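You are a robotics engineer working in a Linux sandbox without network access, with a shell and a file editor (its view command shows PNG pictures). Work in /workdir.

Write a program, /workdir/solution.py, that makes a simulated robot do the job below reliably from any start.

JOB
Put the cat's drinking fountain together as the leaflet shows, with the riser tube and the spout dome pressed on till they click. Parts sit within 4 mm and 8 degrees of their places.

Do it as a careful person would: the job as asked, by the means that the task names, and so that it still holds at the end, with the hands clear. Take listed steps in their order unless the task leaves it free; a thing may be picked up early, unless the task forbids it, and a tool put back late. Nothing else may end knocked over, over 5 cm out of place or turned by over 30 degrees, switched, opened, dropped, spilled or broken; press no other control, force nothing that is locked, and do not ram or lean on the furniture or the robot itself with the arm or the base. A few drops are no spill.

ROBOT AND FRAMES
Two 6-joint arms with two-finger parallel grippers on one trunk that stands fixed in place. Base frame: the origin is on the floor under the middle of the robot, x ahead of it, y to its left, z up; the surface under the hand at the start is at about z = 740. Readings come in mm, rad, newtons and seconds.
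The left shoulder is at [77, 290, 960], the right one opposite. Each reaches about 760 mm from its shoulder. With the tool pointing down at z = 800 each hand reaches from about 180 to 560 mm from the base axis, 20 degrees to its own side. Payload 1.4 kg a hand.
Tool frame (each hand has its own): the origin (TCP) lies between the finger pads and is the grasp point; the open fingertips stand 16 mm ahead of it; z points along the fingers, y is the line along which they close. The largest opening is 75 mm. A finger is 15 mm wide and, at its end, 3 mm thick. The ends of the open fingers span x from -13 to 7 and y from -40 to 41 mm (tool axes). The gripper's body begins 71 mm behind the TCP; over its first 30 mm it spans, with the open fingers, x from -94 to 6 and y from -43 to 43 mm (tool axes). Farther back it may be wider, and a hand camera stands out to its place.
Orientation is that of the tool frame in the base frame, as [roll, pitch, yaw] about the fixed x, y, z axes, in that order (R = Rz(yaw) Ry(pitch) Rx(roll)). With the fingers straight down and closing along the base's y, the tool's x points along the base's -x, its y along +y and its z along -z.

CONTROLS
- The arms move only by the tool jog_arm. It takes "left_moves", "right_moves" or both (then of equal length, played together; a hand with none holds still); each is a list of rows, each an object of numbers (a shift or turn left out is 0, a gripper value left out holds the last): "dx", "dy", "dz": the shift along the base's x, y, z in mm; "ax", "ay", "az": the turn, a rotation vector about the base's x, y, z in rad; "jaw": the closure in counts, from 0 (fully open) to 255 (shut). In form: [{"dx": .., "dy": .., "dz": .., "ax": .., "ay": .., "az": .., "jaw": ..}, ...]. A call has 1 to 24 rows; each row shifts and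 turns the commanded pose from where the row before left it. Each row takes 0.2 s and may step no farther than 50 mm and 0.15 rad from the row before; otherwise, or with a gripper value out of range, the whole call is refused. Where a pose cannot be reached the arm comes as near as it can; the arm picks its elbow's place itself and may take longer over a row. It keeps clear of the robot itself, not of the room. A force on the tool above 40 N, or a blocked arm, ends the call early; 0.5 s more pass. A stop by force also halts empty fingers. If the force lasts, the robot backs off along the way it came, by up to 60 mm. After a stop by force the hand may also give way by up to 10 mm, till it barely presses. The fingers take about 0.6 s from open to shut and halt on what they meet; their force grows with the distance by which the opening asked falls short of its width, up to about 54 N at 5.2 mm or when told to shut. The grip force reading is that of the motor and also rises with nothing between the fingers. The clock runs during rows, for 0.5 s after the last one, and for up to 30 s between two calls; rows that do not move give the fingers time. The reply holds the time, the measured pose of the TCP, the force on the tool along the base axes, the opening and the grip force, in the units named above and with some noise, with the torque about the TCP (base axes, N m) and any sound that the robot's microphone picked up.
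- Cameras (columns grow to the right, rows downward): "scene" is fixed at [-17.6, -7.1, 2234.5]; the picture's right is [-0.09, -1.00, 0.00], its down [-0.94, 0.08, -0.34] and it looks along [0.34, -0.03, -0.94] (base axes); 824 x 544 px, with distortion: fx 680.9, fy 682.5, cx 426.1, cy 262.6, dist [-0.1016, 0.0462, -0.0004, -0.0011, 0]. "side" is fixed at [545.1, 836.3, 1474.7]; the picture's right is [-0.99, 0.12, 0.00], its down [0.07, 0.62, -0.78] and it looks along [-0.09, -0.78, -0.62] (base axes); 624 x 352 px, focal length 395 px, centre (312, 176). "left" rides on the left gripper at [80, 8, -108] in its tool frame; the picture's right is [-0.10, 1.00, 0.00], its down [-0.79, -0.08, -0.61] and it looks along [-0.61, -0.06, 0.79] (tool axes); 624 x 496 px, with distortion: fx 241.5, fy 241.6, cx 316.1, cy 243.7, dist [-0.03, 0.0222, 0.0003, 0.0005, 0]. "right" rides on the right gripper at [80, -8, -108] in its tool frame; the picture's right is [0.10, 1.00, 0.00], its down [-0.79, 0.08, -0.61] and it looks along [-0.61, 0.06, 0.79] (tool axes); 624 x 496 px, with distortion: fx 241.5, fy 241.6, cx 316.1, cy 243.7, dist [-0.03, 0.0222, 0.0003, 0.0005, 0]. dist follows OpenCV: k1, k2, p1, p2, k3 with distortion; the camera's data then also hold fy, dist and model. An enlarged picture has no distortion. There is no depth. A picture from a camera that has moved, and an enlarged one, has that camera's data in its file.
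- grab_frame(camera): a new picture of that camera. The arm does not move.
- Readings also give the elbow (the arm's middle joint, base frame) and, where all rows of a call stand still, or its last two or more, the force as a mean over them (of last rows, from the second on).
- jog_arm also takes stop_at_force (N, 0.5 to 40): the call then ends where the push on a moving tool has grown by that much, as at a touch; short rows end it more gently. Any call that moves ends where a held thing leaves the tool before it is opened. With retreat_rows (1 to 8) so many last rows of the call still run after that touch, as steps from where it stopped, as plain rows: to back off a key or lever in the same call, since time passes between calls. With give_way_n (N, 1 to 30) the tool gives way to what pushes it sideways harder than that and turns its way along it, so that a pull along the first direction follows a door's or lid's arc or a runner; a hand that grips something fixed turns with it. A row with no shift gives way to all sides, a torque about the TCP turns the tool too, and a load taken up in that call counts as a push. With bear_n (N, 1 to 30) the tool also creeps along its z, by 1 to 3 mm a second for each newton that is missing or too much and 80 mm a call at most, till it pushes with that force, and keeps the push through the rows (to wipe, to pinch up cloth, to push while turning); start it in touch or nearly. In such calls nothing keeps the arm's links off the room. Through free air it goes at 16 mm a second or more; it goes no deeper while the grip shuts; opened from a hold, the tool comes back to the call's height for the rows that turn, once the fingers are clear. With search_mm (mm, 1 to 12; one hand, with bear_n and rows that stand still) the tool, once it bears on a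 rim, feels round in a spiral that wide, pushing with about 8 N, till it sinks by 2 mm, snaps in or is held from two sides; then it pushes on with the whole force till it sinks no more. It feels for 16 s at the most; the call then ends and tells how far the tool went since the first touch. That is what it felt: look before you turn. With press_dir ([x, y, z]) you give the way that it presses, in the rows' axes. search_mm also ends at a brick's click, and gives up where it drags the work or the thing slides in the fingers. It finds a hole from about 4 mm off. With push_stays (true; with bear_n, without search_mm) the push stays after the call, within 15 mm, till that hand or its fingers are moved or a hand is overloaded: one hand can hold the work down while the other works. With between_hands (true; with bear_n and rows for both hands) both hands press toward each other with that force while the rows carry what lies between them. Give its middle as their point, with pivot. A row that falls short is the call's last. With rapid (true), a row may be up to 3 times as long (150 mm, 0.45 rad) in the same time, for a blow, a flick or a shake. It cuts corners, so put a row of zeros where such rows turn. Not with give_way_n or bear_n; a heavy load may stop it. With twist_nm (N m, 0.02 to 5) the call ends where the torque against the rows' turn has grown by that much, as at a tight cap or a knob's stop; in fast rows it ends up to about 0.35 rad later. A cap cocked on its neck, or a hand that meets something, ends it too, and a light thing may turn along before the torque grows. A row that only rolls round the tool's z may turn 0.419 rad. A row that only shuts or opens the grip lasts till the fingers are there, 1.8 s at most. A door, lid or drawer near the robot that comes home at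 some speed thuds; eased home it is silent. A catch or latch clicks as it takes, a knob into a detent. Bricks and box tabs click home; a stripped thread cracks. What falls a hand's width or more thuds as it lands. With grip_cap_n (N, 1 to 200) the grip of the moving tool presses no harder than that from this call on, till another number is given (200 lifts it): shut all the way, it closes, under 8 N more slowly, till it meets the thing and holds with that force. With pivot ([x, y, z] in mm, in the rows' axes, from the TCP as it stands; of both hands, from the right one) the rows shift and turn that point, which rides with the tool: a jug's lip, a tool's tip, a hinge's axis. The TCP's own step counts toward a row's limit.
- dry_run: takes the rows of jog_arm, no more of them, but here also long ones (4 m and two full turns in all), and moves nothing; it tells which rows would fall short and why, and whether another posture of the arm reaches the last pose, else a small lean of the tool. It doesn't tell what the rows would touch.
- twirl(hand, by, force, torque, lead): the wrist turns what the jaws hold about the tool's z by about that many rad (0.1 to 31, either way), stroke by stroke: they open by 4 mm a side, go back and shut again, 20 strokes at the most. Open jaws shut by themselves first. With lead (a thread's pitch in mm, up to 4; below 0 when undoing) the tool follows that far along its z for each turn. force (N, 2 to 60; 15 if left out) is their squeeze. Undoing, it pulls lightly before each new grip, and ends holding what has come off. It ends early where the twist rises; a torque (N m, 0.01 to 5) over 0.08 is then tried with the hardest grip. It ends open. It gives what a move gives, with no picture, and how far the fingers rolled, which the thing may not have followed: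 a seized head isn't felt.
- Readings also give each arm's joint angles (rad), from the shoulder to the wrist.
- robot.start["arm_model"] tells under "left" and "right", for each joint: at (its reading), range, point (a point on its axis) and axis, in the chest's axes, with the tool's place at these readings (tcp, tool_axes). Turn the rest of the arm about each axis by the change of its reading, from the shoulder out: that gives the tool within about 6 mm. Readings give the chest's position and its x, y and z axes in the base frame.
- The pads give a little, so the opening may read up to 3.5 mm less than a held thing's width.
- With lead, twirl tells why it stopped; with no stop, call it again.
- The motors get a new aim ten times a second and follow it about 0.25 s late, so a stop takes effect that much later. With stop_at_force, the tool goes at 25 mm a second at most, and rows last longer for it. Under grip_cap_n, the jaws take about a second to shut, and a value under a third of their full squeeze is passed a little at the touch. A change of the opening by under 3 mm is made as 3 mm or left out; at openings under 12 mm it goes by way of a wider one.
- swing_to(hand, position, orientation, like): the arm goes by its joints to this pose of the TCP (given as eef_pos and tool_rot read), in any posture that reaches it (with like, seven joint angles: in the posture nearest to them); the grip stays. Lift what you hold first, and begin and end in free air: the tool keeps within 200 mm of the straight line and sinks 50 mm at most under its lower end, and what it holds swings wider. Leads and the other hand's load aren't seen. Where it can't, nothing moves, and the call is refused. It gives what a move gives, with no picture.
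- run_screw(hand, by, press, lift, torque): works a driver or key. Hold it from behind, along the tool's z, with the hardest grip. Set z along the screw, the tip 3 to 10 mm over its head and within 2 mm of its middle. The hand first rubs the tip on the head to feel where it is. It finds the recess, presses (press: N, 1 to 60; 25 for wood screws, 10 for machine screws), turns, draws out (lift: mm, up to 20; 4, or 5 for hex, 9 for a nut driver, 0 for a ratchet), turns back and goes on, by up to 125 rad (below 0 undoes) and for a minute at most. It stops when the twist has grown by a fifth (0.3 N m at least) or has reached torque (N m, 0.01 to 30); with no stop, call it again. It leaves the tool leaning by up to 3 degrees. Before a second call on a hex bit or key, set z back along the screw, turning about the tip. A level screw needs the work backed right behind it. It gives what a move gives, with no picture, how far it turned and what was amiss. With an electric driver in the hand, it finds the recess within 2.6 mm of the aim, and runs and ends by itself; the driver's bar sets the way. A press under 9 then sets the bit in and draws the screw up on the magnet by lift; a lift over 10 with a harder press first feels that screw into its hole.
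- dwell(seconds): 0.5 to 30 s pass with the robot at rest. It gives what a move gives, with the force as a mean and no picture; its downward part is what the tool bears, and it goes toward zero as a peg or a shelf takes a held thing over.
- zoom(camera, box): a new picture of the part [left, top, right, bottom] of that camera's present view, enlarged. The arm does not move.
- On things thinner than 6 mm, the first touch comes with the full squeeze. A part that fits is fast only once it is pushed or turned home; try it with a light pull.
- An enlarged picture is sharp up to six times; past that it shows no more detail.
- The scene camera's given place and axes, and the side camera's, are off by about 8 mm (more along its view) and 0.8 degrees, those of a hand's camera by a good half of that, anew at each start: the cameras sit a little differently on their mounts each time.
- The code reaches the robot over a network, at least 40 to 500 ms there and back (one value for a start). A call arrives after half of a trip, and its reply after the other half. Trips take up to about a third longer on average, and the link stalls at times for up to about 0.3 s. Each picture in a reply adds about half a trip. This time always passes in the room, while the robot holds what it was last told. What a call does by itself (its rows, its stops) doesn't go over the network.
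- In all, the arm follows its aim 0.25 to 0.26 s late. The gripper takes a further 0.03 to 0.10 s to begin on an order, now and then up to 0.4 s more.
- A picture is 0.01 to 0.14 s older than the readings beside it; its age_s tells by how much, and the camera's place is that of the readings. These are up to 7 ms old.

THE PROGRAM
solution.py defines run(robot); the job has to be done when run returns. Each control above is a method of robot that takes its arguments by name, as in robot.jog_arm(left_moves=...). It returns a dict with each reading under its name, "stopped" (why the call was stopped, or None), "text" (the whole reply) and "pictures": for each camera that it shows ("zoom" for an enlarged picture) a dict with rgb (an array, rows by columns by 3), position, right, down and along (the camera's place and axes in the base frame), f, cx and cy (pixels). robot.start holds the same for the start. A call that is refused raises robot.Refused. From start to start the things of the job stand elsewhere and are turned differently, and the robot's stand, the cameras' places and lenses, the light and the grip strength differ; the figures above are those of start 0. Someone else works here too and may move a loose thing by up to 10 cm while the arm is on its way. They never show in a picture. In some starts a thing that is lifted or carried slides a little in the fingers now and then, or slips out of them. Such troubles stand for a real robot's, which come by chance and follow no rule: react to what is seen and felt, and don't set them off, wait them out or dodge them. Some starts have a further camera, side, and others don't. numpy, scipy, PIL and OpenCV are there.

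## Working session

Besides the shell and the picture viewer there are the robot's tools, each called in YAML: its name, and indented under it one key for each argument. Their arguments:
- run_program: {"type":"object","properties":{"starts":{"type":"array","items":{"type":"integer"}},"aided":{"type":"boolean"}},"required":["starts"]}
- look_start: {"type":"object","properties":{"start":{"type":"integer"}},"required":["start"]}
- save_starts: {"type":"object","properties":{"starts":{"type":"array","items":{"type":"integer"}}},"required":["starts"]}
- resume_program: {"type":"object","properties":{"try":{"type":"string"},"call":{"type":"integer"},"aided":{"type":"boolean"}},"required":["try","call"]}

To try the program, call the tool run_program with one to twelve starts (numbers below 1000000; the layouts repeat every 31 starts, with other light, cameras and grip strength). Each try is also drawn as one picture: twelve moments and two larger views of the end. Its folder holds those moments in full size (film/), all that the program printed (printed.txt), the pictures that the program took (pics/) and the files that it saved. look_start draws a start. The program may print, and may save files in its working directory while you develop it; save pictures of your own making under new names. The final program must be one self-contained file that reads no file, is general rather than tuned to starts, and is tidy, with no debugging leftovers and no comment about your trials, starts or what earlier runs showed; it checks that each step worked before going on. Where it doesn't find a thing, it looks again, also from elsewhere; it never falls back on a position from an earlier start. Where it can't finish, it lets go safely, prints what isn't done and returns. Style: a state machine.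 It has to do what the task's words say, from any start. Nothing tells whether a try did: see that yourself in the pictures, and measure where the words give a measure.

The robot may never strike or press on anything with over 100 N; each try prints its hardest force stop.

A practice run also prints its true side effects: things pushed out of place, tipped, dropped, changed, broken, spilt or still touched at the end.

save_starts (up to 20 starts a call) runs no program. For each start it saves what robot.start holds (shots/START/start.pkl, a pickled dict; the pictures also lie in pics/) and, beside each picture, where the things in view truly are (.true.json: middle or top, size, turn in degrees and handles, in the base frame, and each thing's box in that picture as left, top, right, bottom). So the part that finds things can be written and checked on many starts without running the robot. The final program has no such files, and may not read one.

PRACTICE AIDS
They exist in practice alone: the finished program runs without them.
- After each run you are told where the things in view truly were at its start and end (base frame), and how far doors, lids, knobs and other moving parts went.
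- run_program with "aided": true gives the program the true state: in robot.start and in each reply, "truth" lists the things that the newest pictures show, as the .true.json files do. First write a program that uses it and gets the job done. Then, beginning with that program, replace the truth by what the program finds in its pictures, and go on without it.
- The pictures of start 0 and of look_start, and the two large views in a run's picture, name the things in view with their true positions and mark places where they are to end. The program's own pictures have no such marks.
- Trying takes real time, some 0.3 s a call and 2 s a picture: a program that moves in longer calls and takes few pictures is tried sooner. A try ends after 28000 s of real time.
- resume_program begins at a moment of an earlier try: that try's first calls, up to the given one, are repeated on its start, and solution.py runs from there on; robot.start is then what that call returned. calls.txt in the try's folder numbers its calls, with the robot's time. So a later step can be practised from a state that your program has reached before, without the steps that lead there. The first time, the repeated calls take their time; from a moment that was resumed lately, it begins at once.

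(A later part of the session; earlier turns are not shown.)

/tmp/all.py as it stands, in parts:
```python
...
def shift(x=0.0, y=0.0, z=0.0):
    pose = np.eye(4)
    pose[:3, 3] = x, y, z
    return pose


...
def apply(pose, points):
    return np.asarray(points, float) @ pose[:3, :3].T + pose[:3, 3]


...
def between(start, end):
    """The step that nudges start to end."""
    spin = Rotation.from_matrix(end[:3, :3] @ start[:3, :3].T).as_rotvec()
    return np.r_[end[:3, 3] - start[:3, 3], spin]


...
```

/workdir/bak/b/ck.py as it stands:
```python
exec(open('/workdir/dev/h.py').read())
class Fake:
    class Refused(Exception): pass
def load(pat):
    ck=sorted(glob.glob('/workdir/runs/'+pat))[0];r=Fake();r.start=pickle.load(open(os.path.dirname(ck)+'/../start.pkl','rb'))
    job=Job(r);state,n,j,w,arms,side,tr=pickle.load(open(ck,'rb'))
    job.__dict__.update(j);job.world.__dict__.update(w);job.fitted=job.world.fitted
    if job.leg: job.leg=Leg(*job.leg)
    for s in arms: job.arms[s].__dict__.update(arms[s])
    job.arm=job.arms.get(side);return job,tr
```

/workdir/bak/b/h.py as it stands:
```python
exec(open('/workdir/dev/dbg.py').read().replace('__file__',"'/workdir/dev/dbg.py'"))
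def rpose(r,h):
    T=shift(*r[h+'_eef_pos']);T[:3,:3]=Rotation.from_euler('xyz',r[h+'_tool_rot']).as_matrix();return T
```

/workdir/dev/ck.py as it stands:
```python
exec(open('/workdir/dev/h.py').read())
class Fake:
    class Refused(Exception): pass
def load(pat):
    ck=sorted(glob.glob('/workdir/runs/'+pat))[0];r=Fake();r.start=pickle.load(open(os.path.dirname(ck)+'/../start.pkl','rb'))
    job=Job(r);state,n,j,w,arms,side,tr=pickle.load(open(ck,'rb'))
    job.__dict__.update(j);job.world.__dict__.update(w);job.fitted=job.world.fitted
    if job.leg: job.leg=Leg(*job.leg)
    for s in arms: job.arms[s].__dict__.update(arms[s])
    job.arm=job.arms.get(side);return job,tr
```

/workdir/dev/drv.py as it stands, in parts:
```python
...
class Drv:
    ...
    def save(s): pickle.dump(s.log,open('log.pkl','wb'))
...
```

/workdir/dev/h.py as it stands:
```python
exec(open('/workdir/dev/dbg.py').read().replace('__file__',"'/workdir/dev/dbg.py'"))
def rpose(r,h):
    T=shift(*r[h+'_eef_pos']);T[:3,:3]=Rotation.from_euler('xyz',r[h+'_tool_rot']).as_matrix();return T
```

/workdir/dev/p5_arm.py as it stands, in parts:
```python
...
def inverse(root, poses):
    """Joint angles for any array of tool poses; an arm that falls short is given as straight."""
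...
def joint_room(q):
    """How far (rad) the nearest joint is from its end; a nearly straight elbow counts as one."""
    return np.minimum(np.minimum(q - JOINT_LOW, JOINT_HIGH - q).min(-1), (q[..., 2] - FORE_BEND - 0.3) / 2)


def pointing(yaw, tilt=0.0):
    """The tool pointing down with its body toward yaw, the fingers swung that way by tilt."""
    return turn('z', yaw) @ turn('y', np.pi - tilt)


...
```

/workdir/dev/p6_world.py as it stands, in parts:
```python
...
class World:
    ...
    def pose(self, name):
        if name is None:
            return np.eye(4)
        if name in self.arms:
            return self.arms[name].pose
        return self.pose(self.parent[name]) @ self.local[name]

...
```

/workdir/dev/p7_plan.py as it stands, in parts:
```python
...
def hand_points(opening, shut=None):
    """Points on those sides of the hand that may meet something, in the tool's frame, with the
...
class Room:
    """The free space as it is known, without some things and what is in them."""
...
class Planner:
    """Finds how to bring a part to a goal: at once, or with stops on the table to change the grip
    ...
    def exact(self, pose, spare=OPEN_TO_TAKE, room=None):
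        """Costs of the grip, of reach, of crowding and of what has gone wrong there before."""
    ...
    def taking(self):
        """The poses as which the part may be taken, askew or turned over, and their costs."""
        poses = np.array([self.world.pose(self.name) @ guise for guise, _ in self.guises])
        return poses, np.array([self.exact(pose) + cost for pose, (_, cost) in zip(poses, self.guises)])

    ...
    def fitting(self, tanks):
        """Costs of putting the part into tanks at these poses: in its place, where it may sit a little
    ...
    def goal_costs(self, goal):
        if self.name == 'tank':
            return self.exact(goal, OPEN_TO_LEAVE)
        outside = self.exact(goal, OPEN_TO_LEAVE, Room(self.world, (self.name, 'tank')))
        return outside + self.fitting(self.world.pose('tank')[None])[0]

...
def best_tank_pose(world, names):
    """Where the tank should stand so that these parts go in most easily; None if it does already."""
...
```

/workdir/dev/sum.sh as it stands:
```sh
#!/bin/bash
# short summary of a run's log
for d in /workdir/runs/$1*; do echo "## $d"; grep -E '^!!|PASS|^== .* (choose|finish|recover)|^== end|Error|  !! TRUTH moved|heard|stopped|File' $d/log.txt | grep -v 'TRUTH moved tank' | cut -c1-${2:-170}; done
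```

```bash
cd /workdir; dev/sum.sh 037_start26 200 | head -50; grep -n "TRUTH moved" runs/037_start21/log.txt; grep -n "filter" runs/037_start21/log.txt | grep "==" 
```

```text
## /workdir/runs/037_start26
== #48 t=80 real=158 choose tank true c=[557.0, 163.0, 782.0] yaw=-87.0 tilt=0 z=[740.0, 825.0] | est [547.1 181.3 740.2] yaw -84.9 lean 0.0
== #66 t=115 real=213 choose tank true c=[533.0, 184.0, 782.0] yaw=163.0 tilt=0 z=[740.0, 825.0] | est [523.6 201.2 740.2] yaw 165.1 lean 0.1
!! setback not where expected: tank
== #95 t=173 real=297 recover pump true c=[523.0, 157.0, 859.0] yaw=163.0 tilt=2 z=[835.0, 883.0] | est [515.2 174.6 837.7] yaw 164.9 lean 1.0
== #104 t=200 real=359 choose pump true c=[241.0, 386.0, 1008.0] yaw=115.0 tilt=6 z=[983.0, 1033.0] | est [222.9 395.1 984.8] yaw 116.1 lean 5.3
  !! TRUTH moved pump [337.0, 336.0, 771.0] 163.0 -> [338.0, 336.0, 764.0] 163.0 #111
== #123 t=282 real=484 choose pump true c=[339.0, 336.0, 763.0] yaw=163.0 tilt=0 z=[740.0, 786.0] | est [324.4 348.6 739.9] yaw 164.3 lean 0.5
== #141 t=319 real=537 choose tank true c=[406.0, 187.0, 782.0] yaw=163.0 tilt=0 z=[740.0, 825.0] | est [396.2 201.5 740.3] yaw 165.3 lean 0.2
  PASS pump 8.2 w4.5 True height -1.2 -> -1.0 [ 0.0  0.1 -1.1  0.3  0.1 -0.0] ([744.0, 791.0], 2)
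== #164 t=366 real=606 choose pump true c=[398.0, 160.0, 767.0] yaw=163.0 tilt=0 z=[744.0, 790.0] | est [387.4 173.3 744.5] yaw 165.0 lean 0.5
  !! TRUTH moved foam [415.0, 49.0, 755.0] -172.0 -> [419.0, 45.0, 756.0] -178.0 #172
  PASS foam 34 w0.0 True height 19.9 -> 20.7 [-2.5  2.7 20.6 -0.0  0.3 -0.0] ([764.0, 795.0], 2)
  PASS foam 8.2 w4.5 True height 0.3 -> 0.4 [-3.2  1.0  0.1 -0.1  0.7  0.2] ([744.0, 775.0], 2)
== #192 t=415 real=685 choose foam true c=[407.0, 192.0, 759.0] yaw=163.0 tilt=0 z=[744.0, 774.0] | est [394.7 207.3 744.4] yaw -14.5 lean 0.6
  !! TRUTH moved cover [403.0, 9.0, 760.0] -152.0 -> [405.0, 8.0, 766.0] -152.0 #223
  !! TRUTH moved cover [405.0, 8.0, 766.0] -152.0 -> [405.0, 8.0, 760.0] -152.0 #224
!! setback not where expected: cover
== #224 t=478 real=782 recover cover true c=[405.0, 8.0, 760.0] yaw=-152.0 tilt=0 z=[740.0, 780.0] | est [403.6  22.9 777.3] yaw -149.9 lean 0.5
  #225 left {} F [-0.4, -0.7, -1.4] op 0.0 44.6 | stopped in row 1 (left hand): the held thing left the tool; the commanded pose is now the measured one
== #234 t=498 real=817 choose cover true c=[405.0, 8.0, 760.0] yaw=-152.0 tilt=0 z=[740.0, 780.0] | est [401.9  25.  740. ] yaw -149.8 lean 0.5
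  PASS cover 34 w0.0 True height 21.0 -> 21.4 [-1.4  0.3 21.3 -0.0  0.2 -0.1] ([765.0, 806.0], 0)
  PASS cover 8.2 w4.5 True height -0.9 -> -0.1 [ 0.4 -1.3 -0.3 -0.2 -0.2  0.1] ([744.0, 784.0], 0)
== #262 t=543 real=916 choose cover true c=[402.0, 172.0, 764.0] yaw=163.0 tilt=0 z=[744.0, 784.0] | est [391.4 188.9 744.4] yaw 165.5 lean 0.7
  PASS riser 12 w4.5 True height 1.1 -> 0.4 [-1.4 -0.9  0.4 -0.0 -0.0 -0.2] ([780.0, 865.0], 0)
  #290 left {} F [-0.7, 0.7, 14.9] op 14.8 58.0 | heard: snap
== #295 t=597 real=1037 choose riser true c=[395.0, 152.0, 821.0] yaw=-127.0 tilt=0 z=[778.0, 863.0] | est [385.1 170.1 778.5] yaw -44.6 lean 0.6
  PASS deck 69 w4.5 True height 58.6 -> 58.6 [-1.2  1.1 58.3 -0.1  0.2 -0.1] ([853.0, 877.0], 0)
  PASS deck 31 w0 False height 30.1 -> 30.2 [-2.6  0.3 29.3  0.0  0.6  0.1] ([823.0, 849.0], 1)
  PASS deck 31 w2.5 False height 29.2 -> 30.2 [-2.6  0.3 29.3  0.0  0.6  0.1] ([823.0, 849.0], 1)
  PASS deck 31 w3.5 True height 20.4 -> 21.0 [-1.3  0.2 20.6 -0.0  0.2  0.0] ([814.0, 840.0], 0)
== #335 t=668 real=1182 choose deck true c=[407.0, 187.0, 806.0] yaw=163.0 tilt=0 z=[794.0, 818.0] | est [396.3 203.7 794.3] yaw 165.6 lean 0.6
  PASS filter 5.3 w4.5 True height -0.9 -> 0.2 [-0.0  1.1 -0.2  0.2 -0.4 -0.1] ([797.0, 815.0], 0)
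== #357 t=707 real=1243 choose filter true c=[414.0, 215.0, 806.0] yaw=163.0 tilt=0 z=[797.0, 815.0] | est [402.3 232.7 797. ] yaw 165.6 lean 0.7
  !! TRUTH moved plate [536.0, -242.0, 754.0] 172.0 -> [540.0, -244.0, 754.0] 173.0 #367
  PASS plate 38 w4.5 True height 26.9 -> 26.0 [ 1.2 -0.4 24.9  0.2 -0.5  0.1] ([843.0, 873.0], 1)
  PASS plate 6 w2.5 True height 1.6 -> 1.7 [ 0.6  0.2  0.5  0.5 -0.4  0.1] ([819.0, 849.0], 1)
== #391 t=766 real=1369 choose plate true c=[406.0, 187.0, 833.0] yaw=164.0 tilt=0 z=[819.0, 846.0] | est [395.4 202.6 819.9] yaw 165.8 lean 0.6
  PASS dome 15 w4.5 True height 4.1 -> 3.9 [-0.6  1.2  3.6 -0.6 -0.1  0.6] ([850.0, 887.0], 3)
  #418 left {} F [0.3, 0.2, 16.2] op 47.2 57.6 | heard: snap
== #423 t=827 real=1494 choose dome true c=[395.0, 152.0, 866.0] yaw=-46.0 tilt=0 z=[849.0, 883.0] | est [386.2 167.8 848.8] yaw -118.7 lean 0.6
== #423 t=827 real=1494 finish dome 
== end #424 t=833 real=1501 ['pump', 'foam', 'cover', 'riser', 'deck', 'filter', 'plate', 'dome']
88:  !! TRUTH moved pump [252.0, 58.0, 763.0] -149.0 -> [253.0, 56.0, 763.0] -155.0 #59
127:  !! TRUTH moved foam [316.0, -105.0, 755.0] 42.0 -> [324.0, -116.0, 755.0] 38.0 #81
372:== #232 t=336 real=638 plan filter 
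373:== #232 t=336 real=638 approach filter 
377:== #236 t=349 real=650 take filter true c=[258.0, 203.0, 749.0] yaw=82.0 tilt=0 z=[740.0, 758.0] | est [265.3 197.6 739.8] yaw 81.0 lean 0.2
384:== #242 t=354 real=660 carry filter true c=[260.0, 202.0, 786.0] yaw=82.0 tilt=1 z=[777.0, 796.0] | est [266.4 196.3 776.3] yaw 81.1 lean 0.5
389:== #244 t=359 real=670 fit filter 
405:== #251 t=369 real=687 settle filter 
407:== #252 t=370 real=690 release filter true c=[440.0, 57.0, 806.0] yaw=178.0 tilt=0 z=[797.0, 815.0] | est [445.6  48.2 796. ] yaw 176.5 lean 0.4
409:== #255 t=374 real=695 check filter 
414:== #256 t=374 real=698 accept filter true c=[441.0, 57.0, 806.0] yaw=178.0 tilt=0 z=[797.0, 815.0] | est [444.7  48.  796.5] yaw 176.3 lean 0.5
415:== #256 t=374 real=698 choose filter true c=[441.0, 57.0, 806.0] yaw=178.0 tilt=0 z=[797.0, 815.0] | est [444.7  48.  796.6] yaw 176.3 lean 0.5
514:== end #323 t=480 real=928 ['pump', 'foam', 'cover', 'riser', 'deck', 'filter', 'plate', 'dome']
```

```bash
cd /workdir; awk '$1>=205' runs/036_start21/calls.txt | cut -c1-200 | head -60; ls runs/036_start21/pics | tail -60 | grep png | tr '\n' ' '
```

```text
205 316.7 s jog_arm
206 319.1 s jog_arm
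207 319.1 s zoom
208 322.2 s jog_arm
209 322.3 s zoom
210 323.4 s jog_arm
211 328.8 s jog_arm
212 329.8 s jog_arm
213 329.9 s zoom
214 331.7 s jog_arm
215 331.8 s zoom
216 332.9 s jog_arm
217 333.0 s zoom
218 335.3 s jog_arm
219 335.4 s zoom
220 337.6 s jog_arm
221 338.4 s jog_arm
222 339.6 s jog_arm
223 341.6 s jog_arm
224 341.7 s zoom
225 348.0 s jog_arm
226 350.8 s jog_arm
227 350.8 s zoom
228 358.1 s jog_arm
229 362.9 s jog_arm
230 363.0 s zoom
231 377.3 s jog_arm
232 377.4 s zoom
233 378.7 s zoom
234 388.3 s zoom
235 397.9 s zoom
236 411.0 s jog_arm
237 411.1 s zoom
238 422.1 s jog_arm
239 422.1 s zoom
240 422.8 s zoom
241 428.2 s jog_arm
242 433.8 s jog_arm
243 434.8 s jog_arm
244 434.8 s zoom
245 445.3 s jog_arm
246 445.4 s zoom
247 445.9 s zoom
248 461.8 s jog_arm
249 461.9 s zoom
250 474.2 s jog_arm
251 475.2 s jog_arm
209_zoom.png 211_zoom.png 213_zoom.png 217_zoom.png 219_zoom.png 225_zoom.png 228_zoom.png 230_zoom.png 233_zoom.png 236_zoom.png 240_zoom.png 242_zoom.png 246_zoom.png 248_zoom.png 250_zoom.png 252_zoom.png 258_zoom.png 261_zoom.png 265_zoom.png 268_zoom.png 269_zoom.png 270_zoom.png 271_zoom.png 274_zoom.png 277_zoom.png 278_zoom.png 282_zoom.png 285_zoom.png 286_zoom.png 288_zoom.png 
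```

```bash
cd /workdir; cat dev/p5_arm.py; sed -n 100,126p dev/p3_parts.py
```

```text
# ---------------------------------------------------------------- the arms

UPPER, FORE, FORE_BEND, WRIST = 264.0, np.hypot(60, 245), np.arctan2(60, 245), 74.0
WRIST_TO_TCP = np.array([44.0, 0.0, 166.3])
JOINT_LOW = np.array([-2.0, -1.53, FORE_BEND + 0.12, -1.53, -1.53, -2.055])
JOINT_HIGH = np.array([2.0, 2.05, 3.05, 1.53, 1.53, 2.055])
BACKLASH = np.array([0.0028, 0.0007, 0, 0, 0.0008, 0.0006])
JOINT_PLAY = np.array([0.0052, 0.015, 0.01, 0.011, 0.009, 0.0068]) + BACKLASH
JOINT_PACE = np.array([0.07, 0.07, 0.08, 0.08, 0.1, 0.12])
JOINT_STIFFNESS = np.array([70.0, 70.0, 70.0, 14.0, 14.0, 12.0]) * 1000


def forward(root, q):
    fore, hand = q[1] + q[2] - FORE_BEND, q[1] + q[2] + q[3]
    out = 20 + UPPER * np.sin(q[1]) + FORE * np.sin(fore) + WRIST * np.sin(hand)
    up = UPPER * np.cos(q[1]) + FORE * np.cos(fore) + WRIST * np.cos(hand)
    return (flat(*root, q[0]) @ shift(out, 0, up) @ turn('y', hand) @ turn('x', q[4]) @ turn('z', q[5])
            @ shift(*WRIST_TO_TCP))


def inverse(root, poses):
    """Joint angles for any array of tool poses; an arm that falls short is given as straight."""
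    axes = poses[..., :3, :3]
    wrist = poses[..., :3, 3] - axes @ WRIST_TO_TCP - root
    swing = np.arctan2(wrist[..., 1], wrist[..., 0])
    c, s = np.cos(swing)[..., None], np.sin(swing)[..., None]
    ahead, aside = c * axes[..., 0, :] + s * axes[..., 1, :], c * axes[..., 1, :] - s * axes[..., 0, :]
    hand = np.arctan2(ahead[..., 2], axes[..., 2, 2]) % (2 * np.pi)
    out = np.hypot(wrist[..., 0], wrist[..., 1]) - 20 - WRIST * np.sin(hand)
    up = wrist[..., 2] - WRIST * np.cos(hand)
    bend = np.arccos(np.clip((out ** 2 + up ** 2 - UPPER ** 2 - FORE ** 2) / (2 * UPPER * FORE), -1, 1))
    upper = np.arctan2(out, up) - np.arctan2(FORE * np.sin(bend), UPPER + FORE * np.cos(bend))
    return np.stack([swing, upper, bend + FORE_BEND, hand - upper - bend - FORE_BEND,
                     -np.arcsin(np.clip(aside[..., 2], -1, 1)), np.arctan2(aside[..., 0], aside[..., 1])], -1)


def joint_room(q):
    """How far (rad) the nearest joint is from its end; a nearly straight elbow counts as one."""
    return np.minimum(np.minimum(q - JOINT_LOW, JOINT_HIGH - q).min(-1), (q[..., 2] - FORE_BEND - 0.3) / 2)


def pointing(yaw, tilt=0.0):
    """The tool pointing down with its body toward yaw, the fingers swung that way by tilt."""
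    return turn('z', yaw) @ turn('y', np.pi - tilt)


class Arm:
    """One arm. Poses given to it and by it are true ones: each joint's reading is put right by a
    lasting offset and a passing drift, both of which the hand's camera has shown. Commands make up
    for the play that friction and backlash give each joint."""

    def __init__(self, robot, side):
        self.robot, self.side = robot, side
        self.sign = 1 if side == 'left' else -1
        self.root = np.array(robot.start['arm_model'][side]['point'][0], float) * (1, 1, 0)
        self.root += robot.start['chest position']
        self.offset, self.drift, self.sag, self.travel = np.zeros(6), np.zeros(6), np.zeros(6), 0.0
        self.q, self.snapped, self.aim_is_sure = None, False, True
        self.width, self.load = 0.0, (0.0, np.zeros(3))
        self.note(robot.start)
        self.aim = self.read
        self.mount = inv(self.read) @ camera_pose(robot.start['pictures'][side])

    def note(self, reply):
        read = shift(*reply[self.side + '_eef_pos'])
        read[:3, :3] = Rotation.from_euler('xyz', reply[self.side + '_tool_rot']).as_matrix()
        self.set_reading(read)
        self.opening = reply[self.side + '_opening']
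        self.force = np.array(reply[self.side + '_wrist_force'])
        self.is_shut = reply[self.side + '_finger_force'] > 10
        self.reply = reply
        self.snapped |= any(sound in reply.get('text', '') for sound in ('snap', 'click'))

    def set_reading(self, read):
        q = inverse(self.root, read)
        if self.q is not None:
            q = np.clip(self.q, q - BACKLASH, q + BACKLASH)
            self.travel += np.abs(q - self.q).max()
        self.read, self.q = read, q

    def true_pose(self, q):
        return forward(self.root, q + self.offset + self.drift)

    @property
    def pose(self):
        return self.true_pose(self.q)

    def faces(self):
        """Triangles that roughly cover the arm."""
        upper = flat(*self.root, self.q[0]) @ shift(20) @ turn('y', self.q[1])
        fore = upper @ shift(0, 0, UPPER) @ turn('y', self.q[2] - FORE_BEND)
        return np.concatenate([apply(upper, LINK), apply(fore, LINK), apply(self.pose, hand_faces(self.opening))])

    def joints(self, poses):
        """The joint readings at which the tool truly stands at these poses."""
        return inverse(self.root, poses) - self.offset - self.drift

    def send(self, aims, jaw=None, rest=0, **options):
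        """Commands these poses, a row or more each. Returns why the arm stopped early, if it did."""
        rows, last = [], self.aim
        for aim in aims:
            step = between(last, aim)
            count = int(max(norm(step[:3]) / 48, norm(step[3:]) / 0.145)) + 1
            rows += [dict(zip(('dx', 'dy', 'dz', 'ax', 'ay', 'az'), (step / count).tolist()))] * count
            last = aim
        rows += [{'dx': 0.0}] * max(rest, not rows)
        if jaw is not None:
            rows[0] = dict(rows[0], jaw=int(round(np.clip(255 * (1 - jaw / WIDEST), 0, 255))))
        for first in range(0, len(rows), 24):
            self.note(self.robot.jog_arm(**{self.side + '_moves': rows[first:first + 24]}, **options))
            if self.reply['stopped']:
                self.aim, self.aim_is_sure = self.read, False
                return self.reply['stopped']
        self.aim = last
        return None

    def command(self, path, **options):
        """Commands these joint angles, with the lead that the sag and the load call for."""
        path = [np.clip(q + self.bias(q), JOINT_LOW - 0.004, JOINT_HIGH + 0.004) for q in path]
        return self.send([forward(self.root, q) for q in path], **options)

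    def bias(self, q):
        weight, point = self.load
        return self.sag + (self.lead_for((0, 0, weight), point, q) if weight else 0)

    def renew_aim(self):
        """After a stop the commanded pose is known only roughly: this sets it anew, in free air."""
        aim = forward(self.root, self.q + self.bias(self.q))
        try:
            self.note(self.robot.swing_to(hand=self.side, position=aim[:3, 3].tolist(),
                                          orientation=Rotation.from_matrix(aim[:3, :3]).as_euler('xyz').tolist(),
                                          like=list(self.reply[self.side + '_joint angles'])))
        except self.robot.Refused:
            return
        self.aim, self.aim_is_sure = aim, not self.reply['stopped']

    def follow(self, path, free=True, **options):
        """Moves through joint readings, one a row. In free air it learns how far the joints sag."""
        commands, last, way, before = [], self.q, np.zeros(6), self.q
        for q in path:
            moving = np.abs(q - last) > 0.002
            self.q = np.where(moving & ((q - last) * way < 0), last, self.q)
            way = np.where(moving, np.sign(q - last), way)
            last = np.where(moving, q, last)
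            commands.append(q + way * JOINT_PLAY)
        stopped = self.command(commands, **options)
        if free and not stopped and self.aim_is_sure:
            lag = inverse(self.root, self.aim) - self.q - way * JOINT_PLAY - self.bias(self.q)
            if np.abs(lag).max() > 0.09:
                self.aim, self.aim_is_sure = self.read, False
                return 'the arm fell short'
            self.sag += 0.4 * (np.abs(self.q - before) > 0.012) * np.clip(lag, -0.02, 0.02)
        return stopped

    def line(self, target, pace, start=None):
        """Joint readings along the straight way to a true pose, gently begun and ended."""
        start = self.pose if start is None else start
        step = between(start, target)
        count = int(max(norm(step[:3]) / pace, norm(step[3:]) / (0.004 * pace)) * 1.25) + 1
        return self.joints(np.array([nudge(start, step * k) for k in eased(count)]))

    def move(self, target, pace=12.0, **options):
        return self.follow(self.line(target, pace), **options)

    def reach(self, target, pace, point=(0, 0, 0)):
        """Moves to a pose, and again while a point of the tool has come to rest a little off its place."""
        for _ in range(3):
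            stopped = self.move(target, pace)
            if stopped or not 1.6 < norm(self.miss(target, point)[:3]) < 16:
                break
        return stopped

    def relax(self, **options):
        """Takes all push off the joints, so that the hand stays where it is."""
        return self.command([self.q], **options)

    def slopes(self, point, q):
        """How the tool shifts at one of its points, and how it turns, with each joint."""
        poses = np.array([self.true_pose(q + step) for step in np.eye(7, 6) * 1e-5]) @ shift(*point)
        rates = (poses[:6] - poses[6]) / 1e-5
        spins = rates[:, :3, :3] @ poses[6, :3, :3].T
        return np.c_[rates[:, :3, 3], spins[:, (2, 0, 1), (1, 2, 0)]].T

    def miss(self, target, point=(0, 0, 0)):
        return between(self.pose @ shift(*point), target @ shift(*point))

    def lead_for(self, force, point, q):
        """How far the commands must lead the joints for that force (N) at a point of the tool."""
        return self.slopes(point, q)[:3].T @ force / JOINT_STIFFNESS

    def trace(self, stops, pace):
        """Goes through several poses, on a way where it may meet something."""
        lines = [self.line(stop, pace, start) for start, stop in zip([self.pose, *stops], stops)]
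        return self.follow(np.concatenate(lines), free=False)

    def wriggle(self, target, radius, angle):
        """Bears down toward a pose while it circles and turns to and fro about the upright, ever wider."""
        steps = [np.array([radius * np.cos(0.8 * k), radius * np.sin(0.8 * k), 0, 0, 0, angle * np.sin(0.55 * k)])
                 * (k + 4) / 26 for k in range(23)]
        return self.follow(self.joints(np.array([nudge(target, step) for step in steps] + [target])), free=False)

    def press(self, point):
        """Presses straight down with a point of the tool, ever harder, till something snaps or the
        command leads by as much as the robot allows."""
        for force in range(4, 33, 2):
            lead = self.lead_for((0, 0, -force), point, self.q)
            if lead[1] > 0.175 or self.command([self.q + lead], rest=2) or self.snapped:
                break
        return self.command([self.q + lead * k for k in (0.6, 0.3, 0.1)])


def eased(count):
    """Fractions of a way, one a row, that start and end slowly."""
    speed = np.minimum(np.minimum(np.arange(1, count + 1), np.arange(count, 0, -1)), 2.5)
    return np.cumsum(speed) / speed.sum()


                   (16, -5.6, 5, 0, 2.6)])
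TIP = 16.0
WIDEST = 75.0


def finger_solids(opening, fat=0.0):
    solids = []
    for side in (1, -1):
        loops = []
        for z, x0, x1, y0, y1 in FINGER:
            x0, x1, y0, y1 = x0 - fat, x1 + fat, y0 + opening / 2 - fat, y1 + opening / 2 + fat
            loop = np.array([(x1, y0, z), (x1, y1, z), (x0, y1 - 0.1 * (y1 - y0), z), (x0, y0, z)])
            loops.append(((loop + (0, 0, fat)) * (1, side, 1))[::side])
        solids.append(skin([np.tile(loops[0].mean(0), (4, 1)), *loops, np.tile(loops[-1].mean(0), (4, 1))]))
    return solids


HAND_BODY = loft([(53, 70, 0, -100), (53, 70, 0, -57)], (-43, 0), 1)
HAND_WRIST = loft([(45, 45, 0, -250), (45, 45, 0, -100)], (-44, 0), 1)
HAND_CAMERA = loft([(55, 24, 0, -145), (55, 24, 0, -100)], (58, 0), 1)
LINK = loft([(45, 42, 0, -50), (45, 42, 0, 290)], arc=1)
TRUNK = loft([(140, 400, 0, 850), (140, 400, 0, 930)], arc=1)


def hand_faces(opening):
    return np.concatenate([*finger_solids(opening, 0.9), HAND_BODY, HAND_WRIST, HAND_CAMERA])
```

```bash
cd /workdir; python - <<'P'
from PIL import Image,ImageDraw
import glob,os
f=sorted(glob.glob('runs/036_start21/pics/*zoom.png'),key=lambda g:int(os.path.basename(g).split('_')[0]))[-15:-3]
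calls=[l.split() for l in open('runs/036_start21/calls.txt') if 'zoom' in l][-15:-3]
M=Image.new('RGB',(4*390,3*310))
for i,(g,c) in enumerate(zip(f,calls)):
    im=Image.open(g).convert('RGB').resize((390,310));ImageDraw.Draw(im).text((5,5),' '.join(c),fill='yellow');M.paste(im,(i%4*390,i//4*310))
M.save('/tmp/m.png')
P
cat runs/036_start21/printed.txt
```

```text
filter: no route
filter: no route
filter: no route
filter: no route
filter: no route
Not fitted: filter, plate, dome
```

View /tmp/m.png

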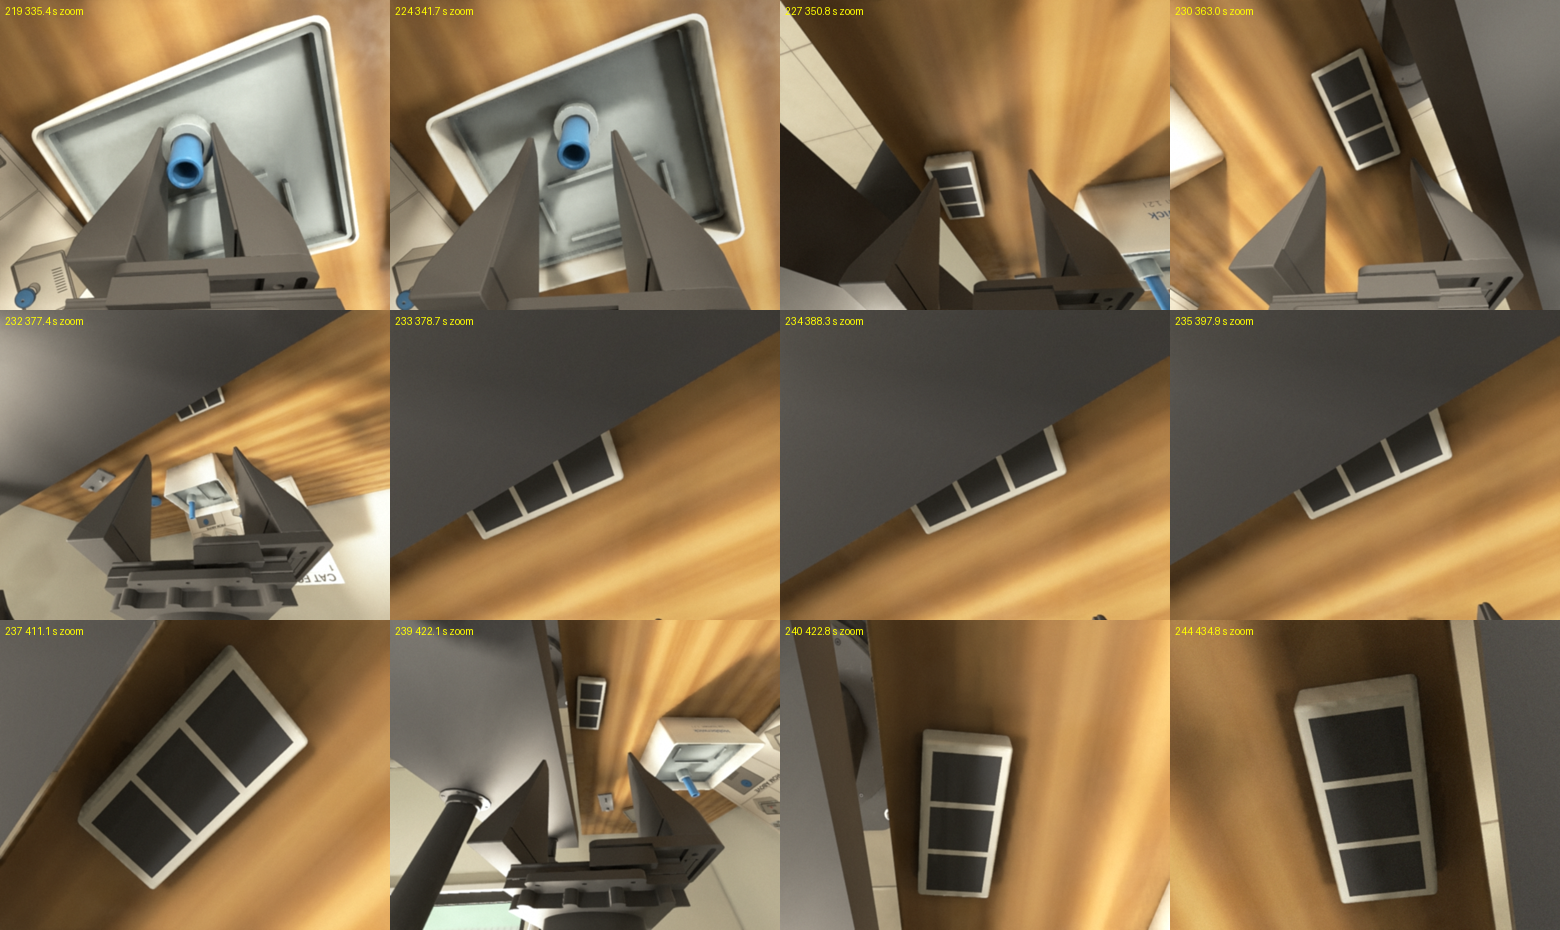

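```bash
cd /workdir; grep -rn "178" dev/*.py bak/a/*.py | grep -v "^dev/p7" | head; grep -rhn "robot itself\|own body\|keeps clear\|too near\|collid" runs/*/log.txt runs/*/printed.txt | cut -c1-260 | sort -t: -k2 | uniq -f1 | head -12; python - <<'P'
import pickle
s=pickle.load(open('/workdir/runs/037_start21/start.pkl','rb'))
print([k for k in s]);print(s['arm_model']['left']);print(s['text'][:1500])
P
```

```text
bak/a/p7_plan.py:138:        trunk = ((x < 178) & (z < 880)) | ((x < 140) & (z < 960))
['stopped', 'text', 'time', 'left_eef_pos', 'left_tool_rot', 'left_wrist_force', 'left_torque', 'left_opening', 'left_finger_force', 'left_joint angles', 'left_elbow', 'right_eef_pos', 'right_tool_rot', 'right_wrist_force', 'right_torque', 'right_opening', 'right_finger_force', 'right_joint angles', 'right_elbow', 'chest position', 'chest axes', 'truth', 'pictures', 'arm_model']
{'at': [0.7484, 0.26791, 0.0, 1.35752, 1.50727, 1.58005, 0.74491], 'range': [[-2.58309, 3.01942], [-1.53589, 2.05949], [0.0, 0.0], [0.03491, 3.05433], [-1.53589, 1.53589], [0.03491, 3.10669], [-2.05949, 2.05949]], 'point': [[60.0, 300.0, -40.9], [74.6, 286.4, 0.0], [74.6, 286.4, 0.0], [125.8, 238.8, 254.6], [307.5, 70.1, 301.1], [337.0, 42.8, 227.5], [308.5, 69.7, 191.8]], 'axis': [[0.0, 0.0, -1.0], [0.6804, 0.7328, 0.0], [0.0, 0.0, 0.0], [0.6804, 0.7328, 0.0], [0.6804, 0.7328, 0.0], [0.7328, -0.6804, 0.009], [-0.0128, -0.0006, 0.9999]], 'slides': [False, False, False, False, False, False, False], 'tcp': [266.2, 70.0, 60.3], 'tool_axes': [[-0.9999, 0.0034, -0.0128], [0.0034, 1.0, 0.0006], [0.0128, 0.0006, -0.9999]]}
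time: 0.0
left_eef_pos: [266.3, 70.0, 1020.4]
left_tool_rot: [-3.141, 0.012, 3.138]
left_wrist_force: [0.2, 0.1, 1.0]
left_torque: [-0.03, 0.01, -0.03]
left_opening: 75.1
left_finger_force: 0.0
left_joint angles: [0.749, 0.267, 0.0, 1.358, 1.508, 1.58, 0.745]
left_elbow: [126.1, 239.1, 1215.0]
right_eef_pos: [293.9, -158.2, 1001.5]
right_tool_rot: [3.124, 0.005, -3.142]
right_wrist_force: [-0.3, 0.1, 0.3]
right_torque: [0.0, 0.03, 0.0]
right_opening: 75.1
right_finger_force: 0.0
right_joint angles: [0.466, 0.143, 0.0, 1.587, 1.4, 1.559, 0.466]
right_elbow: [112.1, -273.9, 1221.0]
chest position: [-0.1, -0.0, 959.9]
chest axes: [[1.0, -0.0002, 0.0], [0.0002, 1.0, 0.0], [0.0, 0.0, 1.0]]
```

```bash
cd /workdir; cat > /tmp/t30.py <<'P'
exec(open('/workdir/dev/ck.py').read())
job,tr=load('037_start27/ck/0190_plan*');w=job.world
p=Planner(w,'foam');goal=w.pose('tank')@PLACES['foam']
print('take',p.taking()[1].min((0,2)).round(1))
print('fit',p.fitting(w.pose('tank')[None])[0].min(1).round(1))
print('outside',p.exact(goal,OPEN_TO_LEAVE,Room(w,('foam','tank'))).min(1).round(1))
print('goal',p.goal_costs(goal).min(1).round(1))
for n in PLACES:
    if n in w.fitted: continue
    p=Planner(w,n);g=w.pose('tank')@PLACES[n]
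    print(n,'take',p.taking()[1].min((0,2,3)).round(1),'fit',p.fitting(w.pose('tank')[None])[0].min((1,2)).round(1),'goal',p.goal_costs(g).min((1,2)).round(1))
print(best_tank_pose(w,[n for n in PLACES if n not in w.fitted]))
m=Planner(w,'tank');print(m.exact(w.pose('tank')).min((1,2)))
P
OMP_NUM_THREADS=1 python /tmp/t30.py
```

```text
take [[inf inf inf inf inf 1.  inf inf inf inf inf inf]
 [0.3 0.  0.  0.1 0.5 1.4 0.3 0.  0.  0.1 inf inf]]
fit [[inf inf inf 6.5 inf inf inf inf inf inf inf inf]
 [inf inf inf 6.5 inf inf inf inf inf inf inf inf]]
outside [[0.3 0.  inf inf inf inf 0.3 0.  0.  0.1 0.4 0.9]
 [0.5 0.  0.5 inf inf inf inf 0.2 0.  0.1 0.4 0.9]]
goal [[inf inf inf inf inf inf inf inf inf inf inf inf]
 [inf inf inf inf inf inf inf inf inf inf inf inf]]
foam take [1. 0.] fit [6.5 6.5] goal [inf inf]
cover take [ 0. inf] fit [1.5 1.4] goal [inf 1.6]
riser take [0. 0.] fit [0. 0.] goal [0. 0.]
deck take [0.1 inf] fit [0.4 0.4] goal [0.4 0.7]
filter take [0.4 inf] fit [0.8 0.8] goal [0.8 0.8]
plate take [1.7 0.1] fit [0.4 0.4] goal [0.4 0.8]
dome take [inf 0.3] fit [0. 0.] goal [0. 0.]
None
[0.01 0.01]
```

```bash
cd /workdir; cat > solution.py <<'P'
for _f in('h',): exec(open('/workdir/dev/%s.py'%_f).read())
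def run(robot):
    arm=Arm(robot,'left')
    def test(T):
        mid=shift(330,T[1,3],1000)@T@inv(shift(*T[:3,3])) if 0 else T.copy()
        mid[:3,3]=(340,T[1,3],1000);m2=T.copy();m2[0,3]=340
        rows=[];last=arm.read
        for a in(mid,m2,T):
            rows.append(dict(zip(('dx','dy','dz','ax','ay','az'),between(last,a).tolist())));last=a
        return robot.dry_run(left_moves=rows)['text']
    for yaw,tilt in((-90,0),(-90,24),(-60,0),(0,0),(0,24)):
        for z in(760,800):
            for x in(240,220,200,180,160,140):
                T=shift(x,100,z)@pointing(rad(yaw),rad(tilt))
                P=apply(T,hand_points(66));P=P[P[:,2]<930]
                print(yaw,tilt,z,x,'room %.2f'%joint_room(inverse(arm.root,T)),'minx %.0f'%P[:,0].min(),'low %.0f'%P[P[:,2]<880][:,0].min(),'|',test(T).replace('\n',' ')[:170])
P
```

```text
(no output)
```

run_program:
  starts: [21]
  aided: true

```text
start 21: the program ran to its end; ended at 5 s after 60 calls; force stops 0; side effects: none; picture: runs/038_start21/film.png
truly, at the start (base frame, mm): fountain tank middle [438.0, 30.0, 782.0], turned 178.0 degrees; fountain pump middle [252.0, 58.0, 763.0], turned -149.0 degrees; foam block middle [316.0, -105.0, 755.0], turned 42.0 degrees; pump cover middle [410.0, 187.0, 760.0], turned -79.0 degrees; filter deck middle [314.0, 377.0, 752.0], turned -75.0 degrees; carbon filter middle [258.0, 203.0, 749.0], turned 82.0 degrees; drinking plate middle [461.0, -334.0, 754.0], turned 28.0 degrees; riser tube middle [273.0, -211.0, 790.0], turned -80.0 degrees; spout dome middle [454.0, -172.0, 757.0], turned -139.0 degrees; drying stand middle [280.0, -250.0, 753.0], turned -80.0 degrees
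truly, at the end (base frame, mm): fountain tank middle [438.0, 30.0, 782.0], turned 178.0 degrees; fountain pump middle [252.0, 58.0, 763.0], turned -149.0 degrees; foam block middle [316.0, -105.0, 755.0], turned 42.0 degrees; pump cover middle [410.0, 187.0, 760.0], turned -79.0 degrees; filter deck middle [314.0, 377.0, 752.0], turned -75.0 degrees; carbon filter middle [258.0, 203.0, 749.0], turned 82.0 degrees; drinking plate middle [461.0, -334.0, 754.0], turned 28.0 degrees; riser tube middle [273.0, -211.0, 790.0], turned -80.0 degrees; spout dome middle [454.0, -172.0, 757.0], turned -139.0 degrees; drying stand middle [280.0, -250.0, 753.0], turned -80.0 degrees
 clear posture reaches the last pose from here)
0 24 760 240 room 0.53 minx 88 low 88 | left hand would fall short: row 3 (row 3: the arm would meet the robot's body; short by 69.0 mm and 0.0 rad; no clear posture reaches the last pose from here; it does wit
0 24 760 220 room 0.49 minx 68 low 68 | left hand would fall short: row 3 (row 3: the arm would meet the robot's body; short by 89.0 mm and 0.0 rad; no clear posture reaches the last pose from here; it does wit
0 24 760 200 room 0.46 minx 48 low 48 | left hand would fall short: row 3 (row 3: the arm would meet the robot's body; short by 108.0 mm and 0.0 rad; no clear posture reaches the last pose from here; it does wi
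0 24 760 180 room 0.43 minx 28 low 28 | left hand would fall short: row 3 (row 3: the arm would meet the robot's body; short by 129.0 mm and 0.0 rad; no clear posture reaches the last pose from here; it does wi
0 24 760 160 room 0.41 minx 8 low 8 | left hand would fall short: row 3 (row 3: the arm would meet the robot's body; short by 148.0 mm and 0.0 rad; no clear posture reaches the last pose from here)
0 24 760 140 room 0.39 minx -12 low -12 | left hand would fall short: row 3 (row 3: the arm would meet the robot's body; short by 169.0 mm and 0.0 rad; no clear posture reaches the last pose from here)
0 24 800 240 room 0.58 minx 88 low 88 | left hand would fall short: row 3 (row 3: the arm would meet the robot's body; short by 45.0 mm and 0.0 rad; another posture of the arm reaches the last pose)
0 24 800 220 room 0.54 minx 68 low 68 | left hand would fall short: row 3 (row 3: the arm would meet the robot's body; short by 67.0 mm and 0.0 rad; another posture of the arm reaches the last pose)
0 24 800 200 room 0.51 minx 48 low 48 | left hand would fall short: row 3 (row 3: the arm would meet the robot's body; short by 86.0 mm and 0.0 rad; another posture of the arm reaches the last pose)
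0 24 800 180 room 0.48 minx 28 low 28 | left hand would fall short: row 3 (row 3: the arm would meet the robot's body; short by 107.0 mm and 0.0 rad; no clear posture reaches the last pose from here; it does wi
0 24 800 160 room 0.46 minx 8 low 8 | left hand would fall short: row 3 (row 3: the arm would meet the robot's body; short by 126.0 mm and 0.0 rad; no clear posture reaches the last pose from here)
0 24 800 140 room 0.45 minx -12 low -12 | left hand would fall short: row 3 (row 3: the arm would meet the robot's body; short by 145.0 mm and 0.0 rad; no clear posture reaches the last pose from here)
```

```bash
cd /workdir; sed -e 's/left hand would fall short: //; s/the arm would meet the robot.s body/BODY/; s/ and 0.0 rad.*//' runs/038_start21/printed.txt | cut -c1-120 | head -50
```

```text
-90 0 760 240 room 0.83 minx 183 low 183 | every row is in reach
-90 0 760 220 room 0.79 minx 163 low 163 | row 3 (row 3: BODY; short by 6.0 mm
-90 0 760 200 room 0.74 minx 143 low 143 | row 3 (row 3: BODY; short by 26.0 mm
-90 0 760 180 room 0.70 minx 123 low 123 | row 3 (row 3: BODY; short by 46.0 mm
-90 0 760 160 room 0.67 minx 103 low 103 | row 3 (row 3: BODY; short by 66.0 mm
-90 0 760 140 room 0.64 minx 83 low 83 | row 3 (row 3: BODY; short by 86.0 mm
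-90 0 800 240 room 0.81 minx 183 low 183 | every row is in reach
-90 0 800 220 room 0.83 minx 163 low 163 | row 3 (row 3: BODY; short by 6.0 mm
-90 0 800 200 room 0.78 minx 143 low 143 | row 3 (row 3: BODY; short by 27.0 mm
-90 0 800 180 room 0.74 minx 123 low 123 | row 3 (row 3: BODY; short by 46.0 mm
-90 0 800 160 room 0.71 minx 103 low 103 | row 3 (row 3: BODY; short by 66.0 mm
-90 0 800 140 room 0.68 minx 83 low 83 | row 3 (row 3: BODY; short by 87.0 mm
-90 24 760 240 room 0.51 minx 183 low 183 | every row is in reach
-90 24 760 220 room 0.45 minx 163 low 163 | row 3 (row 3: BODY; short by 6.0 mm
-90 24 760 200 room 0.39 minx 143 low 143 | row 3 (row 3: BODY; short by 26.0 mm
-90 24 760 180 room 0.34 minx 123 low 123 | row 3 (row 3: BODY; short by 46.0 mm
-90 24 760 160 room 0.29 minx 103 low 103 | row 3 (row 3: BODY; short by 66.0 mm
-90 24 760 140 room 0.25 minx 83 low 83 | row 3 (row 3: BODY; short by 86.0 mm
-90 24 800 240 room 0.56 minx 183 low 183 | every row is in reach
-90 24 800 220 room 0.50 minx 163 low 163 | row 3 (row 3: BODY; short by 6.0 mm
-90 24 800 200 room 0.44 minx 143 low 143 | row 3 (row 3: BODY; short by 27.0 mm
-90 24 800 180 room 0.39 minx 123 low 123 | row 3 (row 3: BODY; short by 46.0 mm
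-90 24 800 160 room 0.35 minx 103 low 103 | row 3 (row 3: BODY; short by 66.0 mm
-90 24 800 140 room 0.31 minx 83 low 83 | row 3 (row 3: BODY; short by 87.0 mm
-60 0 760 240 room 0.81 minx 173 low 177 | every row is in reach
-60 0 760 220 room 0.83 minx 153 low 157 | every row is in reach
-60 0 760 200 room 0.77 minx 133 low 137 | row 3 (row 3: BODY; short by 23.0 mm
-60 0 760 180 room 0.72 minx 113 low 117 | row 3 (row 3: BODY; short by 41.0 mm
-60 0 760 160 room 0.68 minx 93 low 97 | row 3 (row 3: BODY; short by 63.0 mm
-60 0 760 140 room 0.65 minx 73 low 77 | row 3 (row 3: BODY; short by 83.0 mm
-60 0 800 240 room 0.79 minx 173 low 187 | every row is in reach
-60 0 800 220 room 0.82 minx 153 low 167 | row 3 (row 3: BODY; short by 4.0 mm
-60 0 800 200 room 0.81 minx 133 low 147 | row 3 (row 3: BODY; short by 24.0 mm
-60 0 800 180 room 0.77 minx 113 low 127 | row 3 (row 3: BODY; short by 44.0 mm
-60 0 800 160 room 0.72 minx 93 low 107 | row 3 (row 3: BODY; short by 64.0 mm
-60 0 800 140 room 0.69 minx 73 low 87 | row 3 (row 3: BODY; short by 83.0 mm
0 0 760 240 room 0.83 minx 129 low 130 | every row is in reach
0 0 760 220 room 0.76 minx 109 low 110 | every row is in reach
0 0 760 200 room 0.70 minx 89 low 90 | every row is in reach
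0 0 760 180 room 0.64 minx 69 low 70 | every row is in reach
0 0 760 160 room 0.59 minx 49 low 50 | row 3 (row 3: BODY; short by 13.0 mm
0 0 760 140 room 0.54 minx 29 low 30 | row 3 (row 3: BODY; short by 33.0 mm
0 0 800 240 room 0.82 minx 129 low 232 | every row is in reach
0 0 800 220 room 0.80 minx 109 low 212 | every row is in reach
0 0 800 200 room 0.74 minx 89 low 192 | every row is in reach
0 0 800 180 room 0.69 minx 69 low 172 | every row is in reach
0 0 800 160 room 0.64 minx 49 low 152 | row 3 (row 3: BODY; short by 11.0 mm
0 0 800 140 room 0.59 minx 29 low 132 | row 3 (row 3: BODY; short by 32.0 mm
0 24 760 240 room 0.53 minx 88 low 88 | row 3 (row 3: BODY; short by 69.0 mm
0 24 760 220 room 0.49 minx 68 low 68 | row 3 (row 3: BODY; short by 89.0 mm
```

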